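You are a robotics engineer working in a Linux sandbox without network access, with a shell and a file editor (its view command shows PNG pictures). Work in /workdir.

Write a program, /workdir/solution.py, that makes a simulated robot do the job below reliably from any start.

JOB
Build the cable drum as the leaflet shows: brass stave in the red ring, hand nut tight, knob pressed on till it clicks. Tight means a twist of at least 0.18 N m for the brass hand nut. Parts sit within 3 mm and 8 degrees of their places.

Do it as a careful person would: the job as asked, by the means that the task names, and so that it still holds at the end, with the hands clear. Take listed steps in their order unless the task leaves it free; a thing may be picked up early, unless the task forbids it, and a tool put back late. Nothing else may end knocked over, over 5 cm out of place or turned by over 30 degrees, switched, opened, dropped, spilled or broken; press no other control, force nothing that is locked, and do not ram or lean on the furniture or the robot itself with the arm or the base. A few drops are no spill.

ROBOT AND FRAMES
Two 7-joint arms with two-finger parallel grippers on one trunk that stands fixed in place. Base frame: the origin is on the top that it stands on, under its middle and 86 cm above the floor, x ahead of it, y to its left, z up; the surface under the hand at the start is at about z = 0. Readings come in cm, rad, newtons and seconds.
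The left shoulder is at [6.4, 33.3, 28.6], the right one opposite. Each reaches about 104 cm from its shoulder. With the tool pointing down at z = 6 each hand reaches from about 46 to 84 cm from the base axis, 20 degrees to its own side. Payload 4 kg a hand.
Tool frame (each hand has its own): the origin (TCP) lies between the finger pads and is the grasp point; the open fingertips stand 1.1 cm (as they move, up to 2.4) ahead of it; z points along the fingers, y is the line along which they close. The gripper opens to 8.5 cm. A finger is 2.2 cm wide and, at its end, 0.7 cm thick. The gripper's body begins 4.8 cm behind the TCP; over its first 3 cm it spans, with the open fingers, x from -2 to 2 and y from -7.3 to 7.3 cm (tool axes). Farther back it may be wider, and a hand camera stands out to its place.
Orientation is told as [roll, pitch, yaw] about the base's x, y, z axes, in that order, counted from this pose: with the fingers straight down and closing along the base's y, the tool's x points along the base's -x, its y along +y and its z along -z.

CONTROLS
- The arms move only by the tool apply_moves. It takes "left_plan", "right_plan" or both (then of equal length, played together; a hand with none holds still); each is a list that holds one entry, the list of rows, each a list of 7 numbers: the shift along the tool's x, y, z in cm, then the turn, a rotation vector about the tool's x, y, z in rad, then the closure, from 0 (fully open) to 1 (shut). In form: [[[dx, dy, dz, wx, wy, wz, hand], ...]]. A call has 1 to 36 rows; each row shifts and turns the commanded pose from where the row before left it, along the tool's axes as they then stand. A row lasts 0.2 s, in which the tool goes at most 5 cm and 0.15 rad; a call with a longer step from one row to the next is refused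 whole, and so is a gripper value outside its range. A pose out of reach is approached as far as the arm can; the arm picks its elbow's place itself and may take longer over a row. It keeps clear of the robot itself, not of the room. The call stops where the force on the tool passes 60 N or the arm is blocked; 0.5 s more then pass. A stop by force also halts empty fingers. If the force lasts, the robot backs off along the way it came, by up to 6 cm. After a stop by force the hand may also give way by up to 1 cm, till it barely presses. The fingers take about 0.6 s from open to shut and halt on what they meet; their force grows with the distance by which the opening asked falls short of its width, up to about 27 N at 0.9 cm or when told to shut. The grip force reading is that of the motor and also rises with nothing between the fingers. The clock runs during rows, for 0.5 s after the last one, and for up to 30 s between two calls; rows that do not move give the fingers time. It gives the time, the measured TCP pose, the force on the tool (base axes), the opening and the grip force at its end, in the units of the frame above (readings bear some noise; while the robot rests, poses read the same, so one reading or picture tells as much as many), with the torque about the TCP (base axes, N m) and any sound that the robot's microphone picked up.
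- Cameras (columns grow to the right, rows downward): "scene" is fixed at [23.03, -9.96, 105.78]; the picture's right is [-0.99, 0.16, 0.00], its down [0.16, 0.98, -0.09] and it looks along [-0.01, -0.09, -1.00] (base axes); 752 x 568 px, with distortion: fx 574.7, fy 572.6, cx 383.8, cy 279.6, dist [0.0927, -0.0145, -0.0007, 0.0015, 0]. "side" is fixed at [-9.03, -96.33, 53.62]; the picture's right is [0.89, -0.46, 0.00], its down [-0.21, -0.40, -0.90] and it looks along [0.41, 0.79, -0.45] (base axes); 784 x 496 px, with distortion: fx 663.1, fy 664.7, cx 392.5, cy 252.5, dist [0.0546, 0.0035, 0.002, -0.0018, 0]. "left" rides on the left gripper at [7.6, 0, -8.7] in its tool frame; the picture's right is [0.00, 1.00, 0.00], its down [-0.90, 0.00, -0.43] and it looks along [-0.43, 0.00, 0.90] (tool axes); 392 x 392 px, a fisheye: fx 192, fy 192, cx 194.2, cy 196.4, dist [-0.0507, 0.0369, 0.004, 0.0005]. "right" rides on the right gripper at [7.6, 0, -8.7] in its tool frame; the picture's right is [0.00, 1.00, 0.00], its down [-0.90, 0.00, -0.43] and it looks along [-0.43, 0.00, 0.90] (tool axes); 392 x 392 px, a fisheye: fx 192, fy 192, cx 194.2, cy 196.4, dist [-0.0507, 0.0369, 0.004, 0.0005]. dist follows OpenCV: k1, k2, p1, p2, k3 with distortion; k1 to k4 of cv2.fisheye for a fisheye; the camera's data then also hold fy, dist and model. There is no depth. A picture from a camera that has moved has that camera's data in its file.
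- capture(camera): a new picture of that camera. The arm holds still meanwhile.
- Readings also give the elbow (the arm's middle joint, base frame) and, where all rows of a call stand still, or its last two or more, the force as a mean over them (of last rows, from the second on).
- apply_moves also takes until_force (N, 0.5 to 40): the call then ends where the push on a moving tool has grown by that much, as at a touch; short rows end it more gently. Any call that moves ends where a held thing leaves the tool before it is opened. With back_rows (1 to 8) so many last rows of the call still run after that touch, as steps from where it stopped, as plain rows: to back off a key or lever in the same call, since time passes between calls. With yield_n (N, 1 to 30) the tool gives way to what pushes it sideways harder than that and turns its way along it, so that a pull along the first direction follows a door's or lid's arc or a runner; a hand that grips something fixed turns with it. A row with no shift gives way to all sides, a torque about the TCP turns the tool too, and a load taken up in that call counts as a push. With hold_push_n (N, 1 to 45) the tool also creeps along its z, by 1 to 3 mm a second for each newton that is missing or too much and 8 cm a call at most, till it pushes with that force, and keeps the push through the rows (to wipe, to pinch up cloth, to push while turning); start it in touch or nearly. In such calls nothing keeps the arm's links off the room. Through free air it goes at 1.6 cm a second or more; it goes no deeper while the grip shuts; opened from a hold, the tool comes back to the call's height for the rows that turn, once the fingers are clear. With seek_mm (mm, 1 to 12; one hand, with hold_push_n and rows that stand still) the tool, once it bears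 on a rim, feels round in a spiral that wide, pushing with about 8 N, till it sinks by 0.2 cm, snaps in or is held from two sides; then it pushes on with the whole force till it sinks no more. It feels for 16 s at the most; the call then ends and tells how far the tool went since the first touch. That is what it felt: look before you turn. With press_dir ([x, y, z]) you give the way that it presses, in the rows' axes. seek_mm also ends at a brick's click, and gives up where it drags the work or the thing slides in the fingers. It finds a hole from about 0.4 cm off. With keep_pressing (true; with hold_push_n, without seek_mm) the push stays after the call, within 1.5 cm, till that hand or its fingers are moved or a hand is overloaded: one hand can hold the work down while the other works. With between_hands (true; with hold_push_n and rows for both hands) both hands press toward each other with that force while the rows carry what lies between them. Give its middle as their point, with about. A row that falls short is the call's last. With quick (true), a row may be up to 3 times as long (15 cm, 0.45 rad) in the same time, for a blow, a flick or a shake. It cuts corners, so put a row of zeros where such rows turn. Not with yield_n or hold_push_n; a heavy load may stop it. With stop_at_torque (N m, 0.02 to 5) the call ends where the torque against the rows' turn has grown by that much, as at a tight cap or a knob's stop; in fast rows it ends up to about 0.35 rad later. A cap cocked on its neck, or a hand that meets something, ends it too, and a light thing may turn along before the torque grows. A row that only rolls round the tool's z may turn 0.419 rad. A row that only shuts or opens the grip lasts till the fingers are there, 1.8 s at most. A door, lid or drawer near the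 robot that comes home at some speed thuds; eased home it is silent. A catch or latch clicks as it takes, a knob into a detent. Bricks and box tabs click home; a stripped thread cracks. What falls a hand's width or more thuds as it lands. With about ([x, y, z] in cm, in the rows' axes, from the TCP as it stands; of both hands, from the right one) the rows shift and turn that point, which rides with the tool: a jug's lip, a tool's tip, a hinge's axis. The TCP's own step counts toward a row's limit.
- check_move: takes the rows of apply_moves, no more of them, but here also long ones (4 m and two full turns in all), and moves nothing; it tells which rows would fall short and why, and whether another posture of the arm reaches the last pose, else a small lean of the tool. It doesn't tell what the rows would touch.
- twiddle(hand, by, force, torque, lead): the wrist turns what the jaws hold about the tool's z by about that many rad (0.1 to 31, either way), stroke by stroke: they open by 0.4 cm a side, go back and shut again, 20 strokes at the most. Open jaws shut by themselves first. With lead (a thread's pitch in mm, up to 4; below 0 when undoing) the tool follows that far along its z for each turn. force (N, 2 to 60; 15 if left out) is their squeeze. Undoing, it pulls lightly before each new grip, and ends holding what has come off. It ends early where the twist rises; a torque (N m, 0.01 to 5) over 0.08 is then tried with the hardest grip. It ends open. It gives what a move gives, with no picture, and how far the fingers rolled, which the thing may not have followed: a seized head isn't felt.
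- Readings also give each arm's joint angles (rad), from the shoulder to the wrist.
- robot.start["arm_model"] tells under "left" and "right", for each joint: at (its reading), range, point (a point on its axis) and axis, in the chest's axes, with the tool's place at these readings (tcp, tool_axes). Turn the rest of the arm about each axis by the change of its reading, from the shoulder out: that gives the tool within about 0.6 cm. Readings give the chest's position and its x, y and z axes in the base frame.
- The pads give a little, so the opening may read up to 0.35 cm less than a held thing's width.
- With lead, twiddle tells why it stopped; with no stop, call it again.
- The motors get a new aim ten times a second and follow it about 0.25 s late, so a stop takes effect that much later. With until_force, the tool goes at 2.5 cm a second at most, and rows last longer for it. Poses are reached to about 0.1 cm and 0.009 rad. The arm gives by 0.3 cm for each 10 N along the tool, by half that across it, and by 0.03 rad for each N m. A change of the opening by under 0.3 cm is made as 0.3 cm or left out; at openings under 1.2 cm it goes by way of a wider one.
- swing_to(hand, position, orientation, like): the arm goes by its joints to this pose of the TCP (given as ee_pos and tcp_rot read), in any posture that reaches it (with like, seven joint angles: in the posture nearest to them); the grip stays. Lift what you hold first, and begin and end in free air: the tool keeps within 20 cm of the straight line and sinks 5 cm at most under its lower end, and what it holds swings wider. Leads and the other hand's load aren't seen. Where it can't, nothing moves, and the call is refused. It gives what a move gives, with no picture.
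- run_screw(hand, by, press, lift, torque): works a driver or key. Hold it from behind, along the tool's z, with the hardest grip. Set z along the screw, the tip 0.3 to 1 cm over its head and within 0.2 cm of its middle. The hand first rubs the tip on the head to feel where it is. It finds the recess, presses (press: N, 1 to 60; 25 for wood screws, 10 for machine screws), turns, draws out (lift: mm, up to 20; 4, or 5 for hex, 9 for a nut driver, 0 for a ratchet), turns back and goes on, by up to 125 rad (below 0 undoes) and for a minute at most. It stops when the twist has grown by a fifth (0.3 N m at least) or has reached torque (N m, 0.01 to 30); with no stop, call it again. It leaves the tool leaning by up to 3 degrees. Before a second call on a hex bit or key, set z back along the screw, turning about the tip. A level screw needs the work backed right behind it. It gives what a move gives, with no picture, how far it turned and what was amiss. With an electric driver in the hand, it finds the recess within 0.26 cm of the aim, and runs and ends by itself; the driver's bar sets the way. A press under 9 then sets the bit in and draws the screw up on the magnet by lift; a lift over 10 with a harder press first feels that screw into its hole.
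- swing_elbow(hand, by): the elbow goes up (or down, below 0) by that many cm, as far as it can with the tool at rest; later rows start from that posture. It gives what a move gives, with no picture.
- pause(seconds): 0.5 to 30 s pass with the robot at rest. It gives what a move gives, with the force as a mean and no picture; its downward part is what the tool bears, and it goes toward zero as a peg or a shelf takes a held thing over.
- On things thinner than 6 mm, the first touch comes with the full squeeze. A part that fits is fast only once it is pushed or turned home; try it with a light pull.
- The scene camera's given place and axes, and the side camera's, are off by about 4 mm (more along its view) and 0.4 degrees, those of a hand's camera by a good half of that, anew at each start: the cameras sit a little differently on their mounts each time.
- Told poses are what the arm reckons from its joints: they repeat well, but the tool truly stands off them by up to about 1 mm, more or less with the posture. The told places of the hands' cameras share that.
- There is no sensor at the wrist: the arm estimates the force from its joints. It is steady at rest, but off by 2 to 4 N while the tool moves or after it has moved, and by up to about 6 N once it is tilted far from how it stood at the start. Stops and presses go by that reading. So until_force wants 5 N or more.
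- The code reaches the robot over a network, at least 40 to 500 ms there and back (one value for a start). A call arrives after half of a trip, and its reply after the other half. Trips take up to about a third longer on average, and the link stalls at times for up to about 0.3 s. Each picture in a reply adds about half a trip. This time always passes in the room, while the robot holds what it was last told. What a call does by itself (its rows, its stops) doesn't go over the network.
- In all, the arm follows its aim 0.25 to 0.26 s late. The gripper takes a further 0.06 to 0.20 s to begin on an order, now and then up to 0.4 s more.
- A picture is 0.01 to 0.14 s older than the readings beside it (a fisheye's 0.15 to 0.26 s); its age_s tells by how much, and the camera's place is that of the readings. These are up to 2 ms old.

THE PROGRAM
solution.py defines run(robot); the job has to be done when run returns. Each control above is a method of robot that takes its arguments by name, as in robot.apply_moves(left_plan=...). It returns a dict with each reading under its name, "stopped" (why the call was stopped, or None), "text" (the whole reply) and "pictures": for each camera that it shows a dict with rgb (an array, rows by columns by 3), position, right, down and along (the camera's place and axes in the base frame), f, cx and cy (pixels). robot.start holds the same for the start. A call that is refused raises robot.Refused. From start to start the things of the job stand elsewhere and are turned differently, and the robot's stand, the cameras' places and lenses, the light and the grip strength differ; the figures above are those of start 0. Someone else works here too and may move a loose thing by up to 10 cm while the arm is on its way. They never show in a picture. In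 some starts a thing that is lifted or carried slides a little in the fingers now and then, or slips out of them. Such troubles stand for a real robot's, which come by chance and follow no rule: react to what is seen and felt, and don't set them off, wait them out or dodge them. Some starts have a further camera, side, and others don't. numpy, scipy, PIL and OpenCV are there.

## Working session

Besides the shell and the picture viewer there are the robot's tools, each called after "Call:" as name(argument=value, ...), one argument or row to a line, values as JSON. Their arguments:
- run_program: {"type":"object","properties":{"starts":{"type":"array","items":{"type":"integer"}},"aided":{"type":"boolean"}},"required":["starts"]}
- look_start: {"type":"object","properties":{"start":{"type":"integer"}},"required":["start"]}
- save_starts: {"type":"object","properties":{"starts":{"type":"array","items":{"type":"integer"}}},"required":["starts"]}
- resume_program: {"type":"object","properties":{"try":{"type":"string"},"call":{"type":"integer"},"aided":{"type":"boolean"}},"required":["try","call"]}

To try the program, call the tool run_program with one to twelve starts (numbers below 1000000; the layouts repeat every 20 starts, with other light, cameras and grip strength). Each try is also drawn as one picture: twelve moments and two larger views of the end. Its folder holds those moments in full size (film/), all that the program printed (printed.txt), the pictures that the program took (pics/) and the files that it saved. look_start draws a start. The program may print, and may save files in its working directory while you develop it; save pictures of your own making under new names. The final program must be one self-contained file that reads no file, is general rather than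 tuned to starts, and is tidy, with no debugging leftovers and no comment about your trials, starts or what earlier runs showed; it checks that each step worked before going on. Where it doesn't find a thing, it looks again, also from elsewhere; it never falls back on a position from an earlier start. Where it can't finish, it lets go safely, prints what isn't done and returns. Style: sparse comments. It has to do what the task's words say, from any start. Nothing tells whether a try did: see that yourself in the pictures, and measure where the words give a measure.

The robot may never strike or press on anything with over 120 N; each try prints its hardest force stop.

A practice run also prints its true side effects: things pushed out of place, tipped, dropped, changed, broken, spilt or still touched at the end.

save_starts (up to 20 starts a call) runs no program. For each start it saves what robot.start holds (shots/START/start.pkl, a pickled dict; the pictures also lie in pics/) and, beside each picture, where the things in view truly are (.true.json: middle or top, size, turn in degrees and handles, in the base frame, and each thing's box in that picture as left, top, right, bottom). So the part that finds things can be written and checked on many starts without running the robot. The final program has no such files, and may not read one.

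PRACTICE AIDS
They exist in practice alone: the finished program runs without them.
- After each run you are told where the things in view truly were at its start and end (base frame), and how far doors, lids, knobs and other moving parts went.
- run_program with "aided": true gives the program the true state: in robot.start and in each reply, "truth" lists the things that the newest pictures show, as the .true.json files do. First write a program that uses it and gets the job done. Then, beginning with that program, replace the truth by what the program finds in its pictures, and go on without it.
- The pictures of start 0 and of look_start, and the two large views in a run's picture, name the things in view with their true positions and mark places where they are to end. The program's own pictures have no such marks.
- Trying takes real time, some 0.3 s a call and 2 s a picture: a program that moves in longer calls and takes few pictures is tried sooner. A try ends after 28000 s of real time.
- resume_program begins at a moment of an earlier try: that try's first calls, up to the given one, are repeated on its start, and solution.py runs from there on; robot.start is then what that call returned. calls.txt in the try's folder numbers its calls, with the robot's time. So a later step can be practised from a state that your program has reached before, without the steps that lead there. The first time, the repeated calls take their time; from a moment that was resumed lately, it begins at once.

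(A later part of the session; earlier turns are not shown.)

```bash
cd /workdir && cat src/90_job.py w/dev.py
```

```text
# ---------------------------------------------------------------- the job

ATTEMPTS = 6
SIDEWAYS = [frame((x, y, 0)) for x, y in ((0, 0), (0, 0), (0.12, 0), (-0.12, 0), (0, 0.12), (0, -0.12))]
TWISTS = {body: [spin(angle) for angle in np.radians(degrees)] for body, degrees in (
    (FLANGE, (0, 0, 1.5, -1.5, 3, -3)), (SPROCKET, (0, 0, 4, -4, 30, 26, 34)), (CRANK, (0, 0, 3, -3, 6, -6)))}
NUT_TORQUE, LEAD, STROKE = 0.3, 0.125, 3.6


class Job(Bench):
    def __init__(self, robot):
        super().__init__(robot)
        self.failed, self.lost, self.retreat = [], None, None

    def switch_to(self, hand):
        if hand is not self.hand:
            self.park(self.hand)
            self.hand = hand
            if hand is not self.worker:
                with suppress(Unreachable):
                    self.calibrate(self.looks_at(self.base.pose[:3, 3] + EZ, 3))

    def around_part(self, part, hand=None):
        """What a hand has to keep clear of in taking the part. An idle hand counts on the other making way."""
        hand = hand or self.hand
        things = self.obstacles() if hand is self.hand else self.known() + self.room
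        return [thing for thing in things if thing is not part]

    def take(self, part, plan):
        """Takes a loose part as planned and lifts it."""
        hand, grip = self.hand, plan.grip
        tool, shots = grip.poses[plan.turn], []
        hand.open_to(grip.opening)
        self.go_to_first(hand, [plan.posture])
        self.loose.remove(part)
        self.lost = part = Thing(part.body, plan.pose)
        self.retreat = (plan.pose @ tool)[:3, 3] + plan.way
        for stage in (5, 2):
            if shots:
                hand.ease(shifted(part.pose @ tool, plan.way[stage]))
            shots.append(self.look())
            part = self.sight_part(part, shots)
            if apart(part.pose @ tool, plan.pose @ tool)[0] > 0.5 or apart(part.pose, plan.pose)[1] > 0.2:
                self.loose.insert(0, part)
                self.lost = None
                raise Trouble(f'the {part.body.name} has shifted')
        goal = part.pose @ tool
        if part.body is SPROCKET and not hexagon_agrees(part.pose, shots[-1]):
            part = Thing(SPROCKET, part.pose @ spin(np.pi / 6))
        self.failed.append(goal)
        hand.ease(shifted(goal, plan.way[1]))
        hand.glide(goal, pace=0.5, until_force=TOUCH)
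        if apart(hand.pose, goal)[0] > 0.45:
            raise Trouble(f'the fingers do not get round the {part.body.name}')
        hand.open_to(0)
        if not -0.35 < hand.gap - grip.width < 0.25:
            hand.open_to(grip.opening)
            raise Trouble(f'the fingers did not close well on the {part.body.name}')
        held = inverse(hand.pose) @ part.pose
        held[1, 3] = (inverse(goal) @ part.pose)[1, 3]
        hand.load, self.lost = Thing(part.body, held), None
        self.back_off()
        self.failed.pop()

    def back_off(self):
        """Leaves by the way that the hand came down."""
        hand, way, self.retreat = self.hand, self.retreat, None
        height = hand.pose[2, 3]
        if way is not None and height < way[-1, 2] - 0.3:
            ahead = way[way[:, 2] > height + 0.3] - [np.interp(height, way[:, 2], line) for line in way.T]
            stopped = hand.glide(*(shifted(hand.pose, shift) for shift in ahead[[0, -1]]), pace=1.5)
            if stopped:
                raise Trouble(f'the hand was stopped on its way up: {stopped}')

    def let_go(self):
        """Opens a little and leaves. Gives the part as it was left."""
        hand = self.hand
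        part = self.lost = Thing(hand.load.body, hand.pose @ hand.load.pose)
        hand.load = None
        hand.open_to(hand.gap + 0.9)
        self.back_off()
        return part

    def lay_down(self):
        """Lays the load on a free place, if possible so that it can go to its seat from there."""
        hand, load = self.hand, self.hand.load
        options = list(layings(hand, self.obstacles(), self.free_spots(load.body), hand.pose, load, hand.gap))
        handy = (option for option in options if plan_to_seat(
            self.worker, self.known() + self.room, self.base, step_for(load.body), Thing(load.body, option[0] @ load.pose), []))
        for tool, way, posture in itertools.chain(handy, options):
            with suppress(Unreachable):
                self.go_to_first(hand, [posture])
                self.retreat = tool[:3, 3] + way
                hand.glide(shifted(tool, way[1]), raised(tool, -0.5), pace=0.5, until_force=TOUCH)
                return self.let_go()
        raise Trouble(f'there is no place to lay the {hand.load.body.name} down')

    def make_room(self, part):
        """Moves the part, or else one of its neighbours, to a free place."""
        gaps = {other: other.distance(carry(part.pose, part.body.hull)).min() for other in self.loose}
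        for thing in [part] + sorted((other for other in gaps if other is not part and gaps[other] < 6), key=gaps.get)[:3]:
            spots = self.free_spots(thing.body)
            for hand in (self.worker, self.other(self.worker)):
                plan = plan_to_move(hand, self.around_part(thing, hand), self.base, thing, spots, self.failed)
                if plan and hand is not self.hand:
                    self.switch_to(hand)
                    plan = plan_to_move(hand, self.around_part(thing), self.base, thing, spots, self.failed)
                if plan:
                    self.take(thing, plan)
                    return self.lay_down()
        raise Trouble(f'neither hand can take the {part.body.name}')

    def fetch(self, step):
        """Takes the step's part. Where that needs room first, makes room and leaves the hand empty."""
        self.switch_to(self.worker)
        parts, plans = [part for part in self.loose if part.body is step.body], []
        for part in parts:
            plan = plan_to_seat(self.hand, self.around_part(part), self.base, step, part, self.failed)
            if plan:
                plans.append((plan, part))
            if plan and (plan.cost < 3 or tilt(part.pose) > 0.1):
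                return self.take(part, plan)
        if plans:
            return self.take(*min(plans, key=lambda pair: pair[0].cost)[::-1])
        return self.make_room(parts[0])

    def hover_over(self, step):
        """Brings the load above its seat. Gives the seat, turned as the hand can best reach it."""
        hand = self.hand
        for _ in range(3):
            seats = step.seat @ SPINS[::TURNS // step.folds]
            before = self.base.pose @ inverse(hand.load.pose)
            tools = self.base.pose @ seats @ inverse(hand.load.pose)
            options = seatings(hand, self.obstacles(), self.base, step, tools, hand.gap)
            if not options:
                raise Unreachable(f'the {step.body.name} cannot be seated as it is held')
            self.go_to_first(hand, [options[0][2]])
            shot = self.look()
            self.sight_drum(shot, [self.sight_load(shot)], UNTURNED if step.body is FLANGE else FLAT)
            distance, angle = apart(before, self.base.pose @ inverse(hand.load.pose))
            if distance < 0.5 and angle < 0.1:
                break
        return seats[options[0][1]]

    def seat(self, step):
        """Lowers the load onto its guide and down to its seat, aiming anew where it is blocked."""
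        hand, seat, height = self.hand, self.hover_over(step), step.mouth

        def tool_at(rise, nudge=np.eye(4)):
            return raised(self.base.pose @ nudge @ seat @ inverse(hand.load.pose), rise)

        self.retreat = np.array([tool_at(rise)[:3, 3] for rise in (0, step.hover)])
        twists, sideways = iter(TWISTS.get(step.body, ())[1:]), iter(SIDEWAYS[1:])
        nudge = np.eye(4)
        while nudge is not None:
            hand.ease(tool_at(height + 0.7))
            shot = self.look()
            self.sight_drum(shot, [self.sight_load(shot)], UNTURNED if step.body is FLANGE else FLAT)
            hand.glide(tool_at(height + 0.3, nudge), pace=0.2, until_force=TOUCH)
            hand.glide(tool_at(-0.5, nudge), pace=0.5, until_force=TOUCH - 1)
            if not hand.holds:
                raise Trouble(f'the {step.body.name} slipped')
            height = (hand.pose @ hand.load.pose)[2, 3] - seat[2, 3]
            if height < step.catch:
                return self.let_go()
            nudge = next(twists if step.body in TWISTS and height < step.catch + 0.9 else sideways, None)
        raise Trouble(f'the {step.body.name} does not go on')

    def on_its_seat(self, step):
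        """Looks whether the part sits where it should. If it is stuck higher on its guide, it counts as loose again."""
        shots = [self.look()]
        for _ in range(2):
            seat = self.base.pose @ step.seat
            yaw = heading(inverse(seat) @ self.lost.pose)
            self.sight_drum(shots[-1], [Thing(step.body, seat @ spin(yaw))])
            seat = self.base.pose @ step.seat @ spin(yaw)
            rises = np.outer(np.arange(0, step.mouth + 0.1, 0.1), EZ)
            pose, _ = slide(step.body, seat, shots, rises, [self.base])
            found = max((fit(step.body, guess, shots, ON_A_GUIDE, others=[self.base]) for guess in (seat, pose)),
                        key=lambda found: found.support)
            there = np.sqrt(found.support * colouring(found, shots, [self.base])) > PLAUSIBLE
            if there and abs(found.pose[2, 3] - seat[2, 3]) < 0.3 + step.early * (step.body in (NUT, KNOB)):
                self.lost = None
                self.base = Thing(self.base.body.joined(step.body, step.seat[:3, 3]), self.base.pose)
                return True
            if len(shots) == 1:
                shots += self.looks_at(seat[:3, 3], 2)
        if there:
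            self.lost = None
            self.loose.insert(0, found)
        return False

    def recover(self):
        """Gets the hand clear after a mishap, empty if it can."""
        hand = self.hand
        if hand.load and not hand.holds:
            self.lost, hand.load = Thing(hand.load.body, hand.pose @ hand.load.pose), None
        self.back_off()
        if hand.load:
            self.lay_down()

    def install(self, step):
        self.failed, reason = [], 'it does not stay on its seat'
        for _ in range(ATTEMPTS):
            try:
                self.fetch(step)
                if self.hand.load:
                    self.seat(step)
            except Trouble as trouble:
                reason = str(trouble)
                self.recover()
            if self.lost:
                over_seat = np.linalg.norm((inverse(self.base.pose @ step.seat) @ self.lost.pose)[:2, 3]) < 1.5
                if over_seat and self.lost.body is step.body and self.on_its_seat(step):
                    return
            if self.lost:
                self.loose.insert(0, self.search(self.lost.body, self.lost.middle))
                self.lost = None
        raise Trouble(reason)

    def upright_over(self, point, gap, turns):
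        """Goes above a point of the drum with the fingers straight down, free to roll by the turns."""
        hand, things = self.hand, self.obstacles()
        goals = frame(point) @ SPINS @ frame(EZ * tip_depth(gap), TOOL_DOWN)
        rolled = [goals @ spin(angle) for angle in turns]
        clear = np.min([hand_clearance(things[:-1], poses, sweep_balls(gap + 1)) for poses in rolled], 0) > 0.5
        options = hand.options(things, shifted(goals, 4 * EZ), 10.0 * ~clear, sweep_balls(gap + 1), 0.5)
        sign = np.sign(hand.arm.axes[6] @ hand.arm.home_tool[:3, 2])
        options = sorted(options, key=lambda option: option[0] + 2 * abs(option[2][6] + sign * np.mean(turns)) * (len(turns) > 1))
        self.go_to_first(hand, [posture for _, _, posture in options])

    def tighten(self, step):
        hand = self.hand
        hand.open_to(step.width + 1.2)
        self.upright_over(carry(self.base.pose @ step.seat, EZ * 1.3), step.width, np.linspace(0, STROKE, 7))
        self.sight_drum(self.look())
        start = hand.pose[:3, :3]
        height = step.early
        for _ in range(16):
            level = frame(carry(self.base.pose @ step.seat, EZ * (height + 0.4 + tip_depth(step.width))), start)
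            hand.ease(level)
            hand.open_to(0)
            stopped = hand.roll(STROKE, 0.3, hold_push_n=12, stop_at_torque=NUT_TORQUE)
            hand.open_to(step.width + 1.2)
            if stopped:
                break
            hand.roll(-STROKE, 0.4)
            height = max(height - STROKE * LEAD / 2 / np.pi, 0)
        hand.glide(raised(hand.pose, 4))
        self.look()

    def press_on(self, step):
        hand = self.hand
        hand.open_to(0)
        top = carry(self.base.pose @ step.seat, EZ * (KNOB.height + step.early))
        self.upright_over(top, 0.0, [0.0])
        self.sight_drum(self.look())
        top = carry(self.base.pose @ step.seat, EZ * KNOB.height)
        hand.glide(frame(top + EZ * tip_depth(0), hand.pose[:3, :3]), pace=0.5, until_force=TOUCH - 2)
        for force in (15, 25, 35, 45):
            hand.follow([hand.pose] * 6, hold_push_n=force)
            if self.link.readings.get('heard'):
                break
        hand.glide(raised(hand.pose, 4))
        self.look()


def run(robot):
    job, undone = Job(robot), list(STEPS)
    try:
        job.take_stock()
        for step in STEPS:
            job.install(step)
            if step.body is NUT:
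                job.tighten(step)
            if step.body is KNOB:
                job.press_on(step)
            undone.remove(step)
    except Trouble as trouble:
        print(f'Stopped: {trouble}. Not done: ' + ', '.join(step.body.name for step in undone) + '.')
import pickle as _pickle, time as _time, traceback as _tb
np.set_printoptions(precision=2,suppress=True,linewidth=200)
_NAMES={'flanged drum shaft':BASE,'brass stave':BRASS_STAVE,'silver stave':SILVER_STAVE,'long sleeve':SLEEVE,'top flange':FLANGE,'red ball bearing':BEARING,'blue collar':COLLAR,'drum sprocket':SPROCKET,'orange crank arm':CRANK,'thick washer':WASHER,'brass hand nut':NUT,'black crank knob':KNOB}
class _D: R=None; lines=[]; marks=[]; job=None; brief=[]; fits=[]; quiet=False
def _say(*a,brief=False):
    line=f'[{len(_D.R.log)}] '+' '.join(str(x) for x in a); _D.lines.append(line)
    if brief: _D.brief.append(line[:130])
class Recorder:
    def __init__(s,robot):
        s._r=robot; s.start=robot.start; s.Refused=robot.Refused; s.log=[]; s.t0=_time.time(); s.spent=0; s.truth=robot.start.get('truth'); s.seen={}
    def __getattr__(s,name):
        def f(**kw):
            t=_time.time()
            try: o=getattr(s._r,name)(**kw)
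            except s.Refused as ex:
                s.log.append((name,kw,str(ex))); _say('REFUSED',name,str(ex)[:200],brief=True); raise
            s.spent+=_time.time()-t; s.log.append((name,kw,o))
            if o.get('heard'): _say('heard',o['heard'])
            if o.get('stopped') and 'as much as was asked' not in o['stopped']: _say('stopped',o['stopped'][:100])
            if o.get('truth'):
                s.truth=o['truth']
                for x in s.truth:
                    if x['name']=='silver stave': continue
                    old=s.seen.get(x['name']); s.seen[x['name']]=x; J=_D.job
                    if old and J and np.linalg.norm(np.subtract(old['centre'],x['centre']))>.45 and not any(t is not None and t.body is _NAMES.get(x['name']) for t in (J.hand.load,J.lost)):
                        _say('MOVED',x['name'],old['centre'],'->',x['centre'],x['tilt'],'tcp',J.hand.pose[:3,3])
            return o
        return f
def _vs(thing):
    T=[t for t in _D.R.truth or [] if _NAMES.get(t['name']) and _NAMES[t['name']].name==thing.body.name]
    if not T: return ''
    body=_NAMES[T[0]['name']]; mid=carry(thing.pose,body.middle); t=min(T,key=lambda t:np.linalg.norm(mid-t['centre']))
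    tl=np.degrees(tilt(thing.pose)); tt=t['tilt']
    if body in TWO_ENDED: tl,tt=min(tl,180-tl),min(tt,180-tt)
    y=f" dyaw {wrap(np.degrees(heading(thing.pose))-t['yaw'],60 if body in(SPROCKET,FLANGE) else 360):.1f}" if body in(BASE,CRANK,SPROCKET,FLANGE) else ''
    return f"| err {mid-t['centre']} tilt {tl:.1f}/{tt}{y}"
def _mark(tag,*things):
    J=_D.job; _D.marks.append((tag,len(_D.R.log)-1,J.hand.mount.pose.copy(),[(t.body.name,t.pose.copy()) for t in things],len(J.base.body.solids)))
def _wrap(cls,name,before=None,after=None):
    old=getattr(cls,name)
    def new(s,*a,**k):
        c=before(s,*a,**k) if before else None
        r=old(s,*a,**k)
        if after: after(s,r,c,*a,**k)
        return r
    setattr(cls,name,new)
_fit=fit
def fit(*a,**k):
    f=_fit(*a,**k); _D.fits=_D.fits[-8:]+[f]; return f
_merit=merit
def merit(*a):
    _D.merit=_merit(*a); return _D.merit
_ti=Trouble.__init__
def _tinit(s,m):
    _ti(s,m)
    if 'no clear way' not in m: _say('TROUBLE',m,f'(merit {getattr(_D,"merit",0):.2f} gap {_D.job.hand.gap})',brief=True)
Trouble.__init__=_tinit
def _b(s,robot): _D.job=s
_wrap(Job,'__init__',_b)
def _a(s,r,c):
    for t in s.loose: _mark('stock',t)
    _say('stock done; hand',s.hand.side,'mount',(inverse(HAND_CAMERA)@s.hand.mount.pose)[:3,3],'t',s.link.readings['time'])
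_wrap(Bench,'take_stock',None,_a)
def _b(s,part,plan):
    g=plan.grip.poses[plan.turn]
    _say('TAKE',part.body.name,part.middle,f'tilt {np.degrees(tilt(part.pose)):.0f} cost {plan.cost:.1f} lean {np.degrees(np.arctan2(g[2,0],-g[2,2])):.0f} w {plan.grip.width:.1f}/{plan.grip.opening:.1f}',s.hand.side,'t',s.link.readings['time'])
_wrap(Job,'take',_b,lambda s,r,c,*a:_say(' held gap',s.hand.gap))
def _a(s,r,c,part,shots): _mark('part',r); _say(' part d',r.middle-part.middle,f'merit {_D.merit:.2f} sup {r.support:.2f}',_vs(r))
_wrap(Bench,'sight_part',None,_a)
def _a(s,r,c,shot):
    _mark('load',r,Thing(r.body,s.hand.pose@c),s.base); d=(s.hand.load.pose@inverse(c)); F=_D.fits[-4:]; m=r.body.middle
    _say(' load d',carry(s.hand.load.pose,m)-carry(c,m),np.degrees(turn_vector(d[:3,:3])).round(1),'sup',np.array([f.support for f in F]),'SLID' if r is not F[0] else 'loose dz %.2f'%(F[1].middle-r.middle)[2],_vs(r))
_wrap(Bench,'sight_load',lambda s,shot:s.hand.load.pose.copy(),_a)
def _a(s,r,c,*a,**k): _mark('drum',s.base); _say(' drum d',(s.base.pose-c)[:2,3],f'{np.degrees(wrap(heading(s.base.pose)-heading(c))):.1f} sup {s.base.support:.2f}',_vs(s.base))
_wrap(Bench,'sight_drum',lambda s,*a,**k:s.base.pose.copy(),_a)
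def _a(s,r,c,*goals,**k):
    if k.get('until_force')==TOUCH-1 and s.load:
        J=_D.job; p=inverse(J.base.pose)@s.pose@s.load.pose; _say(' down to',p[:3,3]-_D.step.seat[:3,3],'F',s.reading('wrist_force'),'' if r else 'NO STOP')
_wrap(Hand,'glide',None,_a)
def _a(s,r,c,*a,**k):
    if k: _say(' roll',r and r[:60],'q7 %.2f'%s.posture[6],'z %.2f'%s.pose[2,3],'F',s.reading('wrist_force'),'T',s.reading('torque'),'gap',s.gap)
_wrap(Hand,'roll',None,_a)
def _b(s,step): _D.step=step
_wrap(Job,'install',_b)
def _a(s,r,c,step):
    f=max(_D.fits[-2:],key=lambda f:f.support); _mark('seated',f); _say(' seated',r,'dz %.2f sup %.2f'%(f.pose[2,3]-step.seat[2,3],f.support),_vs(f),brief=not r)
_wrap(Job,'on_its_seat',None,_a)
def _a(s,r,c,body,near): _mark('found',r); _say('FOUND',body.name,r.middle,'from',near,_vs(r),brief=True)
_wrap(Bench,'search',None,_a)
_wrap(Job,'make_room',lambda s,part:_say('MAKE ROOM',part.body.name,brief=True))
_run=run
def run(robot):
    R=_D.R=Recorder(robot)
    try: _run(R)
    except Exception: _say(_tb.format_exc()); print(_tb.format_exc()[-700:])
    finally:
        if not _D.quiet:
            _pickle.dump((R.start,R.log),open('rec.pkl','wb')); _pickle.dump(_D.marks,open('marks.pkl','wb'))
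            open('dev.txt','w').write('\n'.join(_D.lines)+'\n')
            print('\n'.join(_D.brief[:8]))
            print('calls',len(R.log),'sim',_D.job.link.readings['time'],'real %.0f robot %.0f'%(_time.time()-R.t0,R.spent))
```

```bash
cd /workdir && ls runs | tail -15; cat w/show.sh w/mk.py w/vl.py w/replay.py w/stats.py; ls w
```

```text
008_start18
008_start19
009_start0
010_start0
010_start1
010_start10
010_start11
010_start2
010_start3
010_start4
010_start5
010_start6
010_start7
010_start8
010_start9
#!/bin/bash
# show.sh run start from to
grep -v "as much as was asked" /workdir/runs/$1_start$2/dev.txt | awk -F'[][]' -v a=$3 -v b=$4 '$2>=a && $2<=b' | sed -E 's/  +/ /g; s/\[ /[/g; s/ \]/]/g; s/(^|[^0-9])0\./\1./g' | cut -c1-${5:-150}
from world import *
BODY={b.name:b for b in NAMES.values()}
def marks(d):
    st,log,S=load(d); M=pickle.load(open(d+'/marks.pkl','rb')); by={s.call:s for s in S}
    return st,log,by,M
from mk import *
# vl.py "[(run,start,call),...]" : raw | before(red) & after(green)
ims=[]; cache={}
for r,s,c in eval(sys.argv[1]):
    d=f'runs/{r:03d}_start{s}'
    if d not in cache: cache={d:marks(d)}
    st,log,by,M=cache[d]
    m=[m for m in M if m[1]==c-1 and m[0] in('load','part','seated','found')][0]; sh=by[m[1]]; sh.mount.pose=m[2]; body=BODY[m[3][0][0]]
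    P=[p for n,p in m[3][:2]]; size=300
    uv=sh.project(carry(P[-1],body.hull)); cc=(uv.min(0)+uv.max(0))/2; half=max((uv.max(0)-uv.min(0)).max()*.75,30); k=size/2/half
    A=np.array([[k,0,size/2-k*cc[0]],[0,k,size/2-k*cc[1]]]); im=np.ascontiguousarray((255*(cv2.warpAffine(sh.rgb,A,(size,size),flags=cv2.INTER_CUBIC)/255)**.8).astype(np.uint8)); raw=im.copy()
    for p,col in zip(P[::-1],((255,0,0),(0,255,0))[-len(P):]):
        for u in sh.outline(body,p)[1]@A[:,:2].T+A[:,2]: cv2.circle(im,(int(u[0]*16),int(u[1]*16)),14,col,-1,cv2.LINE_AA,4)
    cv2.putText(raw,f'{s}:{c}',(3,14),0,.5,(255,255,0),1); ims+=[raw,im]
while len(ims)%4: ims.append(ims[0]*0)
cv2.imwrite('pics/v.png',np.vstack([np.hstack(ims[i:i+4]) for i in range(0,len(ims),4)])[...,::-1])
"""python3 w/replay.py RUNDIR [ncalls] : replays the recorded replies into the current sources (+dev); 'mock' continues kinematically"""
import sys,pickle,glob,numpy as np
src=''.join(open(f).read() for f in sorted(glob.glob('/workdir/src/*.py')))+'\n\n'+open('/workdir/w/dev.py').read()
open('/tmp/replay_sol.py','w').write(src); sys.path.insert(0,'/tmp')
import replay_sol as S
class End(BaseException): pass
class Replay:
    class Refused(Exception): pass
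    def __init__(s,d,n=10**9):
        s.start,s.log=pickle.load(open(d+'/rec.pkl','rb')); s.i=0; s.n=min(n,len(s.log))
    def __getattr__(s,name):
        def f(**kw):
            if s.i>=s.n or s.log[s.i][0]!=name: raise End(f'at {s.i}: asked {name}')
            o=s.log[s.i][2]; s.i+=1
            if isinstance(o,str): raise s.Refused(o)
            return o
        return f
def replay(d,n=10**9):
    S._D.quiet=True
    try: S.run(Replay(d,n))
    except End as e: print('end',e)
    return S._D.job
if __name__=='__main__':
    replay(sys.argv[1],*map(int,sys.argv[2:])); print('\n'.join(S._D.lines[-25:]))
import re,glob,sys,numpy as np,collections
np.set_printoptions(precision=2,suppress=True,linewidth=200)
S=collections.defaultdict(list)
def vec(s): return np.array([float(x) for x in s.split()])
for f in sorted(sum([glob.glob(f'runs/{p}_start*/dev.txt') for p in sys.argv[1:]],[])):
    part=None
    for l in open(f):
        m=re.search(r'TAKE (\D+?) \[',l)
        if m: part=m[1]
        e=re.search(r'err \[(.*?)\]',l); e=vec(e[1]) if e else None; ok=e is None or np.linalg.norm(e)<.5
        if ' part d' in l: S['part merit',part,ok].append(float(re.search(r'merit (\S+)',l)[1])); 
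        if ' part d' in l and ok and e is not None: S['part err',part,ok].append(np.linalg.norm(e))
        if ' drum d' in l:
            S['drum sup',part,ok].append(float(re.search(r'sup (\S+)',l)[1]))
            if e is not None and ok: S['drum err',part,ok].append(np.linalg.norm(e[:2])); S['drum yaw',part,ok].append(abs(float(re.search(r'dyaw (\S+)',l)[1])))
        if ' load d' in l:
            s=vec(re.search(r'sup \[(.*?)\]',l)[1]); S['load sup',part,ok].append(s[0] if 'SLID' not in l else s.max())
            if e is not None: S['load err',part,True].append(np.linalg.norm(e[:2]))
            if 'loose dz' in l: S['loose dz',part,True].append(float(re.search(r'loose dz (\S+)',l)[1]))
        if ' seated True' in l: S['seat dz',part,ok].append(float(re.search(r'dz (\S+)',l)[1])); S['seat sup',part,ok].append(float(re.search(r'sup (\S+)',l)[1]))
last=None
for k in sorted(S,key=str):
    if k[0]!=last: print('\n'+k[0],end=': '); last=k[0]
    v=np.array(S[k]); print(f"{k[1][:3]}{'' if k[2] else '!'}({len(v)}) {v.min():.2f}/{np.median(v):.2f}/{v.max():.2f}",end='; ')
build.py
c1.py
c2.py
cal.pkl
col.py
d1.py
dbg.py
dev.py
e2.py
e3.py
e4.py
found.pkl
g1.py
k1.py
k2.py
k3.py
leaf0.png
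list.py
list2.py
load.py
m.png
m1.png
mk.py
mock.py
mont.py
o1.py
orth.py
r1.py
r2.py
r3.py
rec.py
replay.py
room.py
scene0.png
scene1.png
scene2.png
scene3.png
scene4.png
shape.py
show.sh
side0.png
side1.png
side2.png
side3.png
side4.png
slides.py
sol.py
stats.py
t1.py
t10.py
t11.py
t12.py
t13.py
t2.py
t3.py
t4.py
t5.py
t6.py
t7.py
t8.py
t9.py
v0.py
v1.py
vl.py
world.py
xlib.py
```

```bash
cd /workdir && d=$(ls -d runs/010*8 | head -1); ls $d; cut -c1-170 $d/dev.txt | head -150
```

```text
calls.txt
dev.txt
film
film.png
marks.pkl
pics
printed.txt
rec.pkl
solution.py
[30] stock done; hand left mount [-0.32  0.28 -0.01] t 54.1
[30] TAKE sleeve [23.71 20.7   3.5 ] tilt 0 cost 2.3 lean 30 w 2.6/4.4 left t 54.1
[34]  part d [-0.04 -0.04 -0.  ] merit 0.58 sup 0.77 | err [-0.03 -0.04 -0.  ] tilt 0.0/0
[37]  part d [-0.01  0.03 -0.  ] merit 0.57 sup 0.77 | err [-0.04 -0.01 -0.  ] tilt 0.0/0
[41]  held gap 2.6
[45]  load d [0.01 0.03 0.01] [-0.   0.3  0. ] sup [0.57 0.61 0.61 0.5 ] loose dz -0.13 | err [ 0.02 -0.02 -0.  ] tilt 0.3/0
[45]  drum d [-0.01 -0.03] 0.3 sup 0.74 | err [ 0.03 -0.04 -0.06] tilt 0.0/0 dyaw -0.1
[48]  load d [-0.01 -0.01 -0.01] [-0.  -0.3 -0. ] sup [0.59 0.61 0.61 0.5 ] loose dz -0.16 | err [-0.02 -0.   -0.01] tilt 0.3/0
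[48]  drum d [0.01 0.01] 0.1 sup 0.75 | err [ 0.05 -0.02 -0.06] tilt 0.0/0 dyaw 0.0
[50] stopped stopped in row 29 (left hand): the force on the tool changed by as much as was asked; the commanded pose now lies on the row's line, as far along as the tool
[50]  down to [-0.07 -0.01 -0.02] F [ 0.5 -0.4  1.9] 
[54]  drum d [ 0.01 -0.02] -0.4 sup 0.66 | err [ 0.06 -0.04 -0.06] tilt 0.0/0 dyaw -0.4
[54]  seated True dz -0.13 sup 0.81 | err [ 0.06  0.06 -0.13] tilt 0.0/0
[54] TAKE silver stave [57.92 43.98  4.5 ] tilt 0 cost 2.6 lean -15 w 1.4/3.2 left t 108.9
[58]  part d [-0.11  0.01 -0.  ] merit 0.38 sup 0.64 | err [-0.09 -0.   -0.  ] tilt 0.0/0
[61]  part d [ 0.09  0.01 -0.  ] merit 0.36 sup 0.62 | err [ 0.  0. -0.] tilt 0.0/0
[65]  held gap 1.35
[69]  load d [-0.08 -0.01  0.02] [-0.   0.3  0. ] sup [0.64 0.68 0.63 0.62] loose dz 0.01 | err [-0.04 -0.01 -0.05] tilt 0.4/0
[69]  drum d [-0.01  0.04] 0.2 sup 0.74 | err [ 0.05 -0.01 -0.06] tilt 0.0/0 dyaw -0.3
[72]  load d [-0.01  0.01  0.  ] [-0.1 -0.3 -0.1] sup [0.65 0.68 0.68 0.65] loose dz -0.09 | err [-0.07 -0.03 -0.1 ] tilt 0.4/1
[72]  drum d [ 0.01 -0.02] -0.2 sup 0.82 | err [ 0.06 -0.03 -0.06] tilt 0.0/0 dyaw -0.5
[74] stopped stopped in row 4 (left hand): the force on the tool changed by as much as was asked; the commanded pose now lies on the row's line, as far along as the tool 
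[74]  down to [-0.09  0.05 -0.03] F [-0.1  0.   0.4] 
[78]  drum d [-0.01 -0.02] -0.1 sup 0.70 | err [ 0.05 -0.05 -0.06] tilt 0.0/0 dyaw -0.6
[78]  seated True dz -0.02 sup 0.57 | err [-0.   -0.05 -0.02] tilt 0.0/0
[78] TAKE silver stave [50.41 35.15  4.5 ] tilt 0 cost 2.6 lean -15 w 1.4/3.2 left t 151.2
[82]  part d [ 0.01  0.04 -0.  ] merit 0.30 sup 0.49 | err [ 0.01 -0.01 -0.  ] tilt 0.0/0
[85]  part d [-0.01  0.03  0.  ] merit 0.33 sup 0.57 | err [ 0.    0.02 -0.  ] tilt 0.0/0
[89]  held gap 1.4
[92]  load d [-0.1   0.03  0.03] [-0.  -0.3 -0. ] sup [0.46 0.48 0.49 0.5 ] loose dz -0.11 | err [-0.03 -0.05 -0.02] tilt 0.4/0
[92]  drum d [0.01 0.05] 0.4 sup 0.73 | err [ 0.06 -0.   -0.06] tilt 0.0/0 dyaw -0.2
[95]  load d [ 0.31  0.02 -0.62] [ 0.3 -2.3  0.4] sup [0.51 0.61 0.65 0.55] SLID | err [0.22 0.39 0.49] tilt 2.4/1
[95]  drum d [ 0.   -0.04] -0.2 sup 0.78 | err [ 0.06 -0.04 -0.06] tilt 0.0/0 dyaw -0.4
[97] stopped stopped in row 3 (left hand): the force on the tool changed by as much as was asked; the commanded pose now lies on the row's line, as far along as the tool 
[97]  down to [ 0.16 -0.07  0.54] F [1.5 2.9 0.5] 
[100]  load d [ 0.14 -0.04 -0.03] [-0.   0.1  0. ] sup [0.6  0.66 0.67 0.65] loose dz -0.29 | err [0.29 0.37 0.5 ] tilt 0.5/6
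[100]  drum d [-0.01 -0.01] -0.1 sup 0.74 | err [ 0.05 -0.05 -0.06] tilt 0.0/0 dyaw -0.5
[102] stopped stopped in row 3 (left hand): the force on the tool changed by as much as was asked; the commanded pose now lies on the row's line, as far along as the tool
[102]  down to [0.08 0.02 0.54] F [1.2 1.9 0.6] 
[105]  load d [-0.24  0.02  0.35] [-0.1  5.5 -1.7] sup [0.53 0.6  0.66 0.55] SLID | err [0.12 0.11 0.15] tilt 5.4/7
[105]  drum d [-0.01 -0.01] 0.1 sup 0.76 | err [ 0.04 -0.06 -0.06] tilt 0.0/0 dyaw -0.4
[107] stopped stopped in row 3 (left hand): the force on the tool changed by as much as was asked; the commanded pose now lies on the row's line, as far along as the tool
[107]  down to [ 0.1  -0.04  0.2 ] F [-0.6 -0.2  1.1] 
[111]  drum d [0.01 0.08] 0.4 sup 0.73 | err [ 0.05  0.02 -0.06] tilt 0.0/0 dyaw 0.0
[111]  seated True dz -0.11 sup 0.72 | err [-0.01  0.05 -0.11] tilt 0.0/0
[111] TAKE silver stave [45.84 39.04  4.5 ] tilt 0 cost 5.2 lean -45 w 1.4/3.2 left t 198.4
[115]  part d [-0.04 -0.08 -0.  ] merit 0.39 sup 0.67 | err [-0.01 -0.04 -0.  ] tilt 0.0/0
[118]  part d [ 0.02  0.1  -0.  ] merit 0.40 sup 0.72 | err [ 0.01  0.06 -0.  ] tilt 0.0/0
[122]  held gap 1.4
[126]  load d [-0.05  0.02  0.05] [-0. -0.  0.] sup [0.56 0.6  0.66 0.61] loose dz -0.02 | err [0.04 0.12 0.03] tilt 0.3/0
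[126]  drum d [-0.04 -0.05] -0.3 sup 0.71 | err [ 0.01 -0.03 -0.06] tilt 0.0/0 dyaw -0.3
[129]  load d [ 0.02  0.01 -0.03] [ 0.   0.1 -0. ] sup [0.59 0.65 0.65 0.68] loose dz 0.02 | err [-0.03  0.1   0.01] tilt 0.2/0
[129]  drum d [0.01 0.03] -0.0 sup 0.70 | err [ 0.02 -0.   -0.06] tilt 0.0/0 dyaw -0.3
[131] stopped stopped in row 4 (left hand): the force on the tool changed by as much as was asked; the commanded pose now lies on the row's line, as far along as the tool
[131]  down to [ 0.07 -0.02  0.03] F [ 0.1 -1.3  1.8] 
[135]  drum d [-0.02 -0.04] 0.1 sup 0.70 | err [ 0.01 -0.04 -0.06] tilt 0.0/0 dyaw -0.2
[135]  seated True dz -0.06 sup 0.58 | err [-0.07 -0.01 -0.06] tilt 0.1/0
[135] TAKE silver stave [49.59 43.46  4.5 ] tilt 0 cost 3.0 lean -30 w 1.4/3.2 left t 265.2
[140]  part d [ 0.   -0.04 -0.  ] merit 0.41 sup 0.67 | err [-0.   -0.08 -0.  ] tilt 0.0/0
[143]  part d [-0.04  0.01 -0.  ] merit 0.41 sup 0.67 | err [-0.05 -0.07 -0.  ] tilt 0.0/0
[147]  held gap 1.4
[151]  load d [-0.07  0.02  0.04] [ 0.   0.1 -0. ] sup [0.72 0.73 0.73 0.73] loose dz 0.07 | err [-0.03  0.04  0.  ] tilt 0.1/0
[151]  drum d [0.02 0.  ] -0.1 sup 0.71 | err [ 0.03 -0.04 -0.06] tilt 0.0/0 dyaw -0.4
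[154]  load d [ 0.01  0.01 -0.01] [ 0.   0.1 -0. ] sup [0.67 0.7  0.69 0.7 ] loose dz 0.08 | err [-0.06  0.07  0.07] tilt 0.2/0
[154]  drum d [-0.02  0.05] 0.2 sup 0.80 | err [ 0.01  0.01 -0.06] tilt 0.0/0 dyaw -0.1
[156] stopped stopped in row 4 (left hand): the force on the tool changed by as much as was asked; the commanded pose now lies on the row's line, as far along as the tool
[156]  down to [-0.04 -0.    0.02] F [ 0.1 -0.4  1.2] 
[160]  drum d [ 0.02 -0.04] -0.2 sup 0.73 | err [ 0.03 -0.03 -0.06] tilt 0.0/0 dyaw -0.4
[160]  seated True dz -0.12 sup 0.75 | err [-0.01  0.07 -0.12] tilt 0.0/0
[160] TAKE silver stave [53.35 47.87  4.5 ] tilt 0 cost 2.4 lean -15 w 1.4/3.2 left t 333.2
[165]  part d [-0.03  0.03 -0.  ] merit 0.43 sup 0.70 | err [ 0.03  0.   -0.  ] tilt 0.0/0
[168]  part d [ 0.   -0.04 -0.  ] merit 0.45 sup 0.69 | err [ 0.03 -0.04 -0.  ] tilt 0.0/0
[172]  held gap 1.4
[175]  load d [ 0.05  0.04 -0.01] [ 0.   0.1 -0. ] sup [0.54 0.54 0.5  0.58] loose dz 0.04 | err [-0.02 -0.1  -0.  ] tilt 0.2/0
[175]  drum d [-0. -0.] 0.1 sup 0.72 | err [ 0.02 -0.03 -0.06] tilt 0.0/0 dyaw -0.3
[178]  load d [-0.06 -0.02  0.01] [-0.  -0.2 -0. ] sup [0.64 0.66 0.66 0.56] loose dz 0.07 | err [ 0.01 -0.02 -0.02] tilt 0.2/0
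[178]  drum d [-0.03  0.02] 0.4 sup 0.79 | err [-0.01 -0.01 -0.06] tilt 0.0/0 dyaw 0.1
[180] stopped stopped in row 4 (left hand): the force on the tool changed by as much as was asked; the commanded pose now lies on the row's line, as far along as the tool
[180]  down to [0.   0.   0.02] F [ 1.9 -1.7  1.8] 
[184]  drum d [ 0.03 -0.06] -0.5 sup 0.70 | err [ 0.02 -0.07 -0.06] tilt 0.0/0 dyaw -0.4
[184]  seated True dz 0.00 sup 0.61 | err [-0.05 -0.12  0.  ] tilt 0.0/0
[184] TAKE brass stave [54.16 39.57  4.5 ] tilt 0 cost 2.2 lean -15 w 1.4/3.2 left t 371.5
[188]  part d [-0.01  0.02 -0.  ] merit 0.37 sup 0.68 | err [ 0.05 -0.01 -0.  ] tilt 0.0/0
[191]  part d [-0.02  0.   -0.  ] merit 0.34 sup 0.67 | err [ 0.03 -0.01 -0.  ] tilt 0.0/0
[195]  held gap 1.4
[198]  load d [0.   0.06 0.  ] [-0.  -0.1 -0. ] sup [0.59 0.59 0.59 0.6 ] loose dz -0.07 | err [-0.09 -0.02 -0.08] tilt 0.3/0
[198]  drum d [0.01 0.01] 0.1 sup 0.66 | err [ 0.03 -0.06 -0.06] tilt 0.0/0 dyaw -0.3
[201]  load d [-0.01 -0.01  0.  ] [-0.  -0.1 -0. ] sup [0.6  0.64 0.65 0.5 ] loose dz -0.14 | err [-0.01 -0.01 -0.07] tilt 0.5/0
[201]  drum d [-0.06  0.03] 0.5 sup 0.67 | err [-0.02 -0.04 -0.06] tilt 0.0/0 dyaw 0.2
[203] stopped stopped in row 4 (left hand): the force on the tool changed by as much as was asked; the commanded pose now lies on the row's line, as far along as the tool
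[203]  down to [-0.04  0.07 -0.03] F [ 2.2 -1.8  1.8] 
[207]  drum d [ 0.05 -0.01] -0.2 sup 0.65 | err [ 0.03 -0.05 -0.06] tilt 0.0/0 dyaw -0.0
[207]  seated True dz 0.08 sup 0.65 | err [ 0.   -0.07  0.08] tilt 0.1/0
[207] TAKE top flange [57.63 27.3   2.07] tilt 0 cost 3.2 lean 45 w 3.4/5.2 left t 407.4
[212]  part d [-0.  0.  0.] merit 0.63 sup 0.78 | err [ 0.03  0.   -0.03] tilt 0.0/0 dyaw -0.2
[215]  part d [-0.02  0.03  0.  ] merit 0.62 sup 0.76 | err [ 0.01  0.03 -0.03] tilt 0.0/0 dyaw -0.7
[219]  held gap 3.4
[222]  load d [0.01 0.02 0.02] [ 0.9 -0.2 -0.9] sup [0.64 0.66 0.66 0.66] loose dz -0.08 | err [ 0.01  0.02 -0.04] tilt 0.2/0 dyaw 0.4
[222]  drum d [-0.04  0.09] 0.0 sup 0.74 | err [-0.02  0.04 -0.06] tilt 0.0/0 dyaw -0.0
[225]  load d [-0.01  0.   -0.  ] [ 0. -0. -0.] sup [0.68 0.71 0.7  0.71] loose dz -0.08 | err [-0.01 -0.    0.04] tilt 0.5/0 dyaw 1.1
[225]  drum d [-0.    0.01] -0.0 sup 0.49 | err [-0.02  0.05 -0.06] tilt 0.0/0 dyaw -0.0
[227] stopped stopped in row 19 (left hand): the force on the tool changed by as much as was asked; the commanded pose now lies on the row's line, as far along as the too
[227]  down to [ 0.01 -0.03 -0.02] F [ 0.8  2.1 -0.9] 
[231]  drum d [-0.    0.04] 0.1 sup 0.54 | err [-0.02  0.09 -0.06] tilt 0.0/0 dyaw 0.1
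[231]  seated True dz -0.03 sup 0.58 | err [-0.02  0.09 -0.03] tilt 0.0/0 dyaw 1.5
[231] TAKE bearing [23.55 -2.33  1.5 ] tilt 0 cost 3.7 lean 15 w 3.5/5.3 left t 442.8
[235]  part d [-0.04 -0.04  0.  ] merit 0.48 sup 0.75 | err [ 0.01 -0.07 -0.  ] tilt 0.0/0
[238]  part d [ 0.02  0.02 -0.  ] merit 0.49 sup 0.73 | err [ 0.03 -0.04 -0.  ] tilt 0.0/0
[242]  held gap 3.45
[245]  load d [0.01 0.04 0.  ] [ 0.  -0.2  0. ] sup [0.63 0.64 0.62 0.64] loose dz -0.29 | err [ 0.02 -0.05  0.07] tilt 0.3/0
[245]  drum d [ 0.07 -0.15] -2.8 sup 0.60 | err [ 0.05 -0.06 -0.06] tilt 0.0/0 dyaw -2.7
[248]  load d [-0.01  0.01 -0.  ] [ 0.  -0.4  0. ] sup [0.64 0.68 0.62 0.66] loose dz -0.21 | err [ 0.03 -0.03  0.03] tilt 0.5/0
[248]  drum d [-0.01  0.01] -0.1 sup 0.58 | err [ 0.05 -0.05 -0.06] tilt 0.0/0 dyaw -2.8
[250] stopped stopped in row 11 (left hand): the force on the tool changed by as much as was asked; the commanded pose now lies on the row's line, as far along as the too
[250]  down to [-0.04 -0.03  2.36] F [0.4 1.3 1. ] 
[253]  load d [-0.01 -0.01 -0.  ] [-0.  -0.3 -0. ] sup [0.65 0.65 0.69 0.68] loose dz -0.16 | err [-0.01 -0.01 -0.05] tilt 0.7/1
[253]  drum d [-0.01  0.04] 0.8 sup 0.61 | err [ 0.04 -0.   -0.06] tilt 0.0/0 dyaw -2.0
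[255] stopped stopped in row 7 (left hand): the force on the tool changed by as much as was asked; the commanded pose now lies on the row's line, as far along as the tool
[255]  down to [-0.01 -0.02 -0.04] F [ 1.3 -0.2  1.2] 
[259]  drum d [-0.   -0.05] 0.1 sup 0.54 | err [ 0.04 -0.06 -0.06] tilt 0.0/0 dyaw -2.0
[259]  seated True dz -0.08 sup 0.85 | err [ 0.04 -0.06 -0.08] tilt 0.1/0
[259] TAKE collar [13.26 12.15  1.68] tilt 0 cost 3.9 lean 30 w 2.6/4.4 left t 488.1
[263]  part d [0.05 0.   0.  ] merit 0.72 sup 0.88 | err [ 0.01 -0.05 -0.02] tilt 0.0/0
[266]  part d [-0.04 -0.02  0.  ] merit 0.69 sup 0.81 | err [-0.03 -0.07 -0.02] tilt 0.0/0
[270]  held gap 2.6
[273]  load d [-0.03  0.04 -0.02] [ 0.   0.1 -0. ] sup [0.71 0.7  0.7  0.66] loose dz 0.02 | err [-0.02  0.01 -0.09] tilt 0.1/0
[273]  drum d [0.02 0.  ] 3.6 sup 0.60 | err [ 0.05 -0.05 -0.06] tilt 0.0/0 dyaw 1.6
[276]  load d [-0.   -0.02 -0.  ] [-0.  -0.1 -0. ] sup [0.66 0.65 0.65 0.66] loose dz 0.13 | err [ 0.03 -0.02 -0.1 ] tilt 0.1/0
[276]  drum d [-0.02  0.03] 0.2 sup 0.60 | err [ 0.03 -0.02 -0.06] tilt 0.0/0 dyaw 1.8
[278] stopped stopped in row 13 (left hand): the force on the tool changed by as much as was asked; the commanded pose now lies on the row's line, as far along as the too
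[278]  down to [-0.04  0.01 -0.06] F [1.9 0.9 1. ] 
[282]  drum d [ 0.05 -0.08] -3.5 sup 0.58 | err [ 0.09 -0.1  -0.06] tilt 0.0/0 dyaw -1.6
[288]  drum d [-0.04  0.03] -1.1 sup 0.62 | err [ 0.05 -0.08 -0.06] tilt 0.0/0 dyaw -2.8
[288]  seated True dz 0.02 sup 0.59 | err [ 0.05 -0.07  0.02] tilt 0.0/0
[288] TAKE sprocket [26.31 13.84  1.65] tilt 0 cost 3.3 lean 15 w 2.9/4.7 left t 533.8
[292]  part d [-0.03 -0.    0.  ] merit 0.41 sup 0.65 | err [-0.03 -0.06 -0.05] tilt 0.0/0 dyaw 0.2
[295]  part d [0.04 0.01 0.  ] merit 0.38 sup 0.56 | err [ 0.01 -0.06 -0.05] tilt 0.0/0 dyaw 0.1
[299]  held gap 2.6
[303]  load d [0.06 0.   0.02] [-0.5  0.1  2.1] sup [0.3  0.37 0.31 0.3 ] loose dz -0.31 | err [ 0.03  0.01 -0.04] tilt 0.1/0 dyaw 14.2
[303]  drum d [-0.03  0.03] -0.1 sup 0.52 | err [ 0.02 -0.05 -0.06] tilt 0.0/0 dyaw -2.8
[306]  load d [-0.    0.04 -0.  ] [ 0.2 -0.  -0.7] sup [0.32 0.39 0.37 0.32] loose dz -0.36 | err [ 0.02  0.06 -0.02] tilt 0.1/0 dyaw 14.9
[306]  drum d [0.06 0.02] -0.1 sup 0.52 | err [ 0.07 -0.03 -0.06] tilt 0.0/0 dyaw -3.0
[308] stopped stopped in row 7 (left hand): the force on the tool changed by as much as was asked; the commanded pose now lies on the row's line, as far along as the tool
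[308]  down to [0.06 0.03 2.06] F [ 0.8 -0.6  1.6] 
[311]  load d [0. 0. 0.] [-0.4  0.   1.4] sup [0.33 0.38 0.42 0.42] loose dz -0.33 | err [ 0.01  0.09 -0.03] tilt 0.2/1 dyaw 12.5
[311]  drum d [-0.03  0.06] -0.1 sup 0.56 | err [ 0.05  0.03 -0.06] tilt 0.0/0 dyaw -3.0
[313] stopped stopped in row 3 (left hand): the force on the tool changed by as much as was asked; the commanded pose now lies on the row's line, as far along as the tool
[313]  down to [-0.01 -0.02  2.05] F [0.6 0.4 1.2] 
[316]  load d [-0.57 -0.03  0.69] [ -0.4 -14.3   2.7] sup [0.32 0.4  0.43 0.43] SLID | err [ 0.34  0.23 -0.86] tilt 14.3/1 dyaw 11.3
[316]  drum d [-0.01 -0.01] 0.2 sup 0.49 | err [ 0.03  0.02 -0.06] tilt 0.0/0 dyaw -2.9
```

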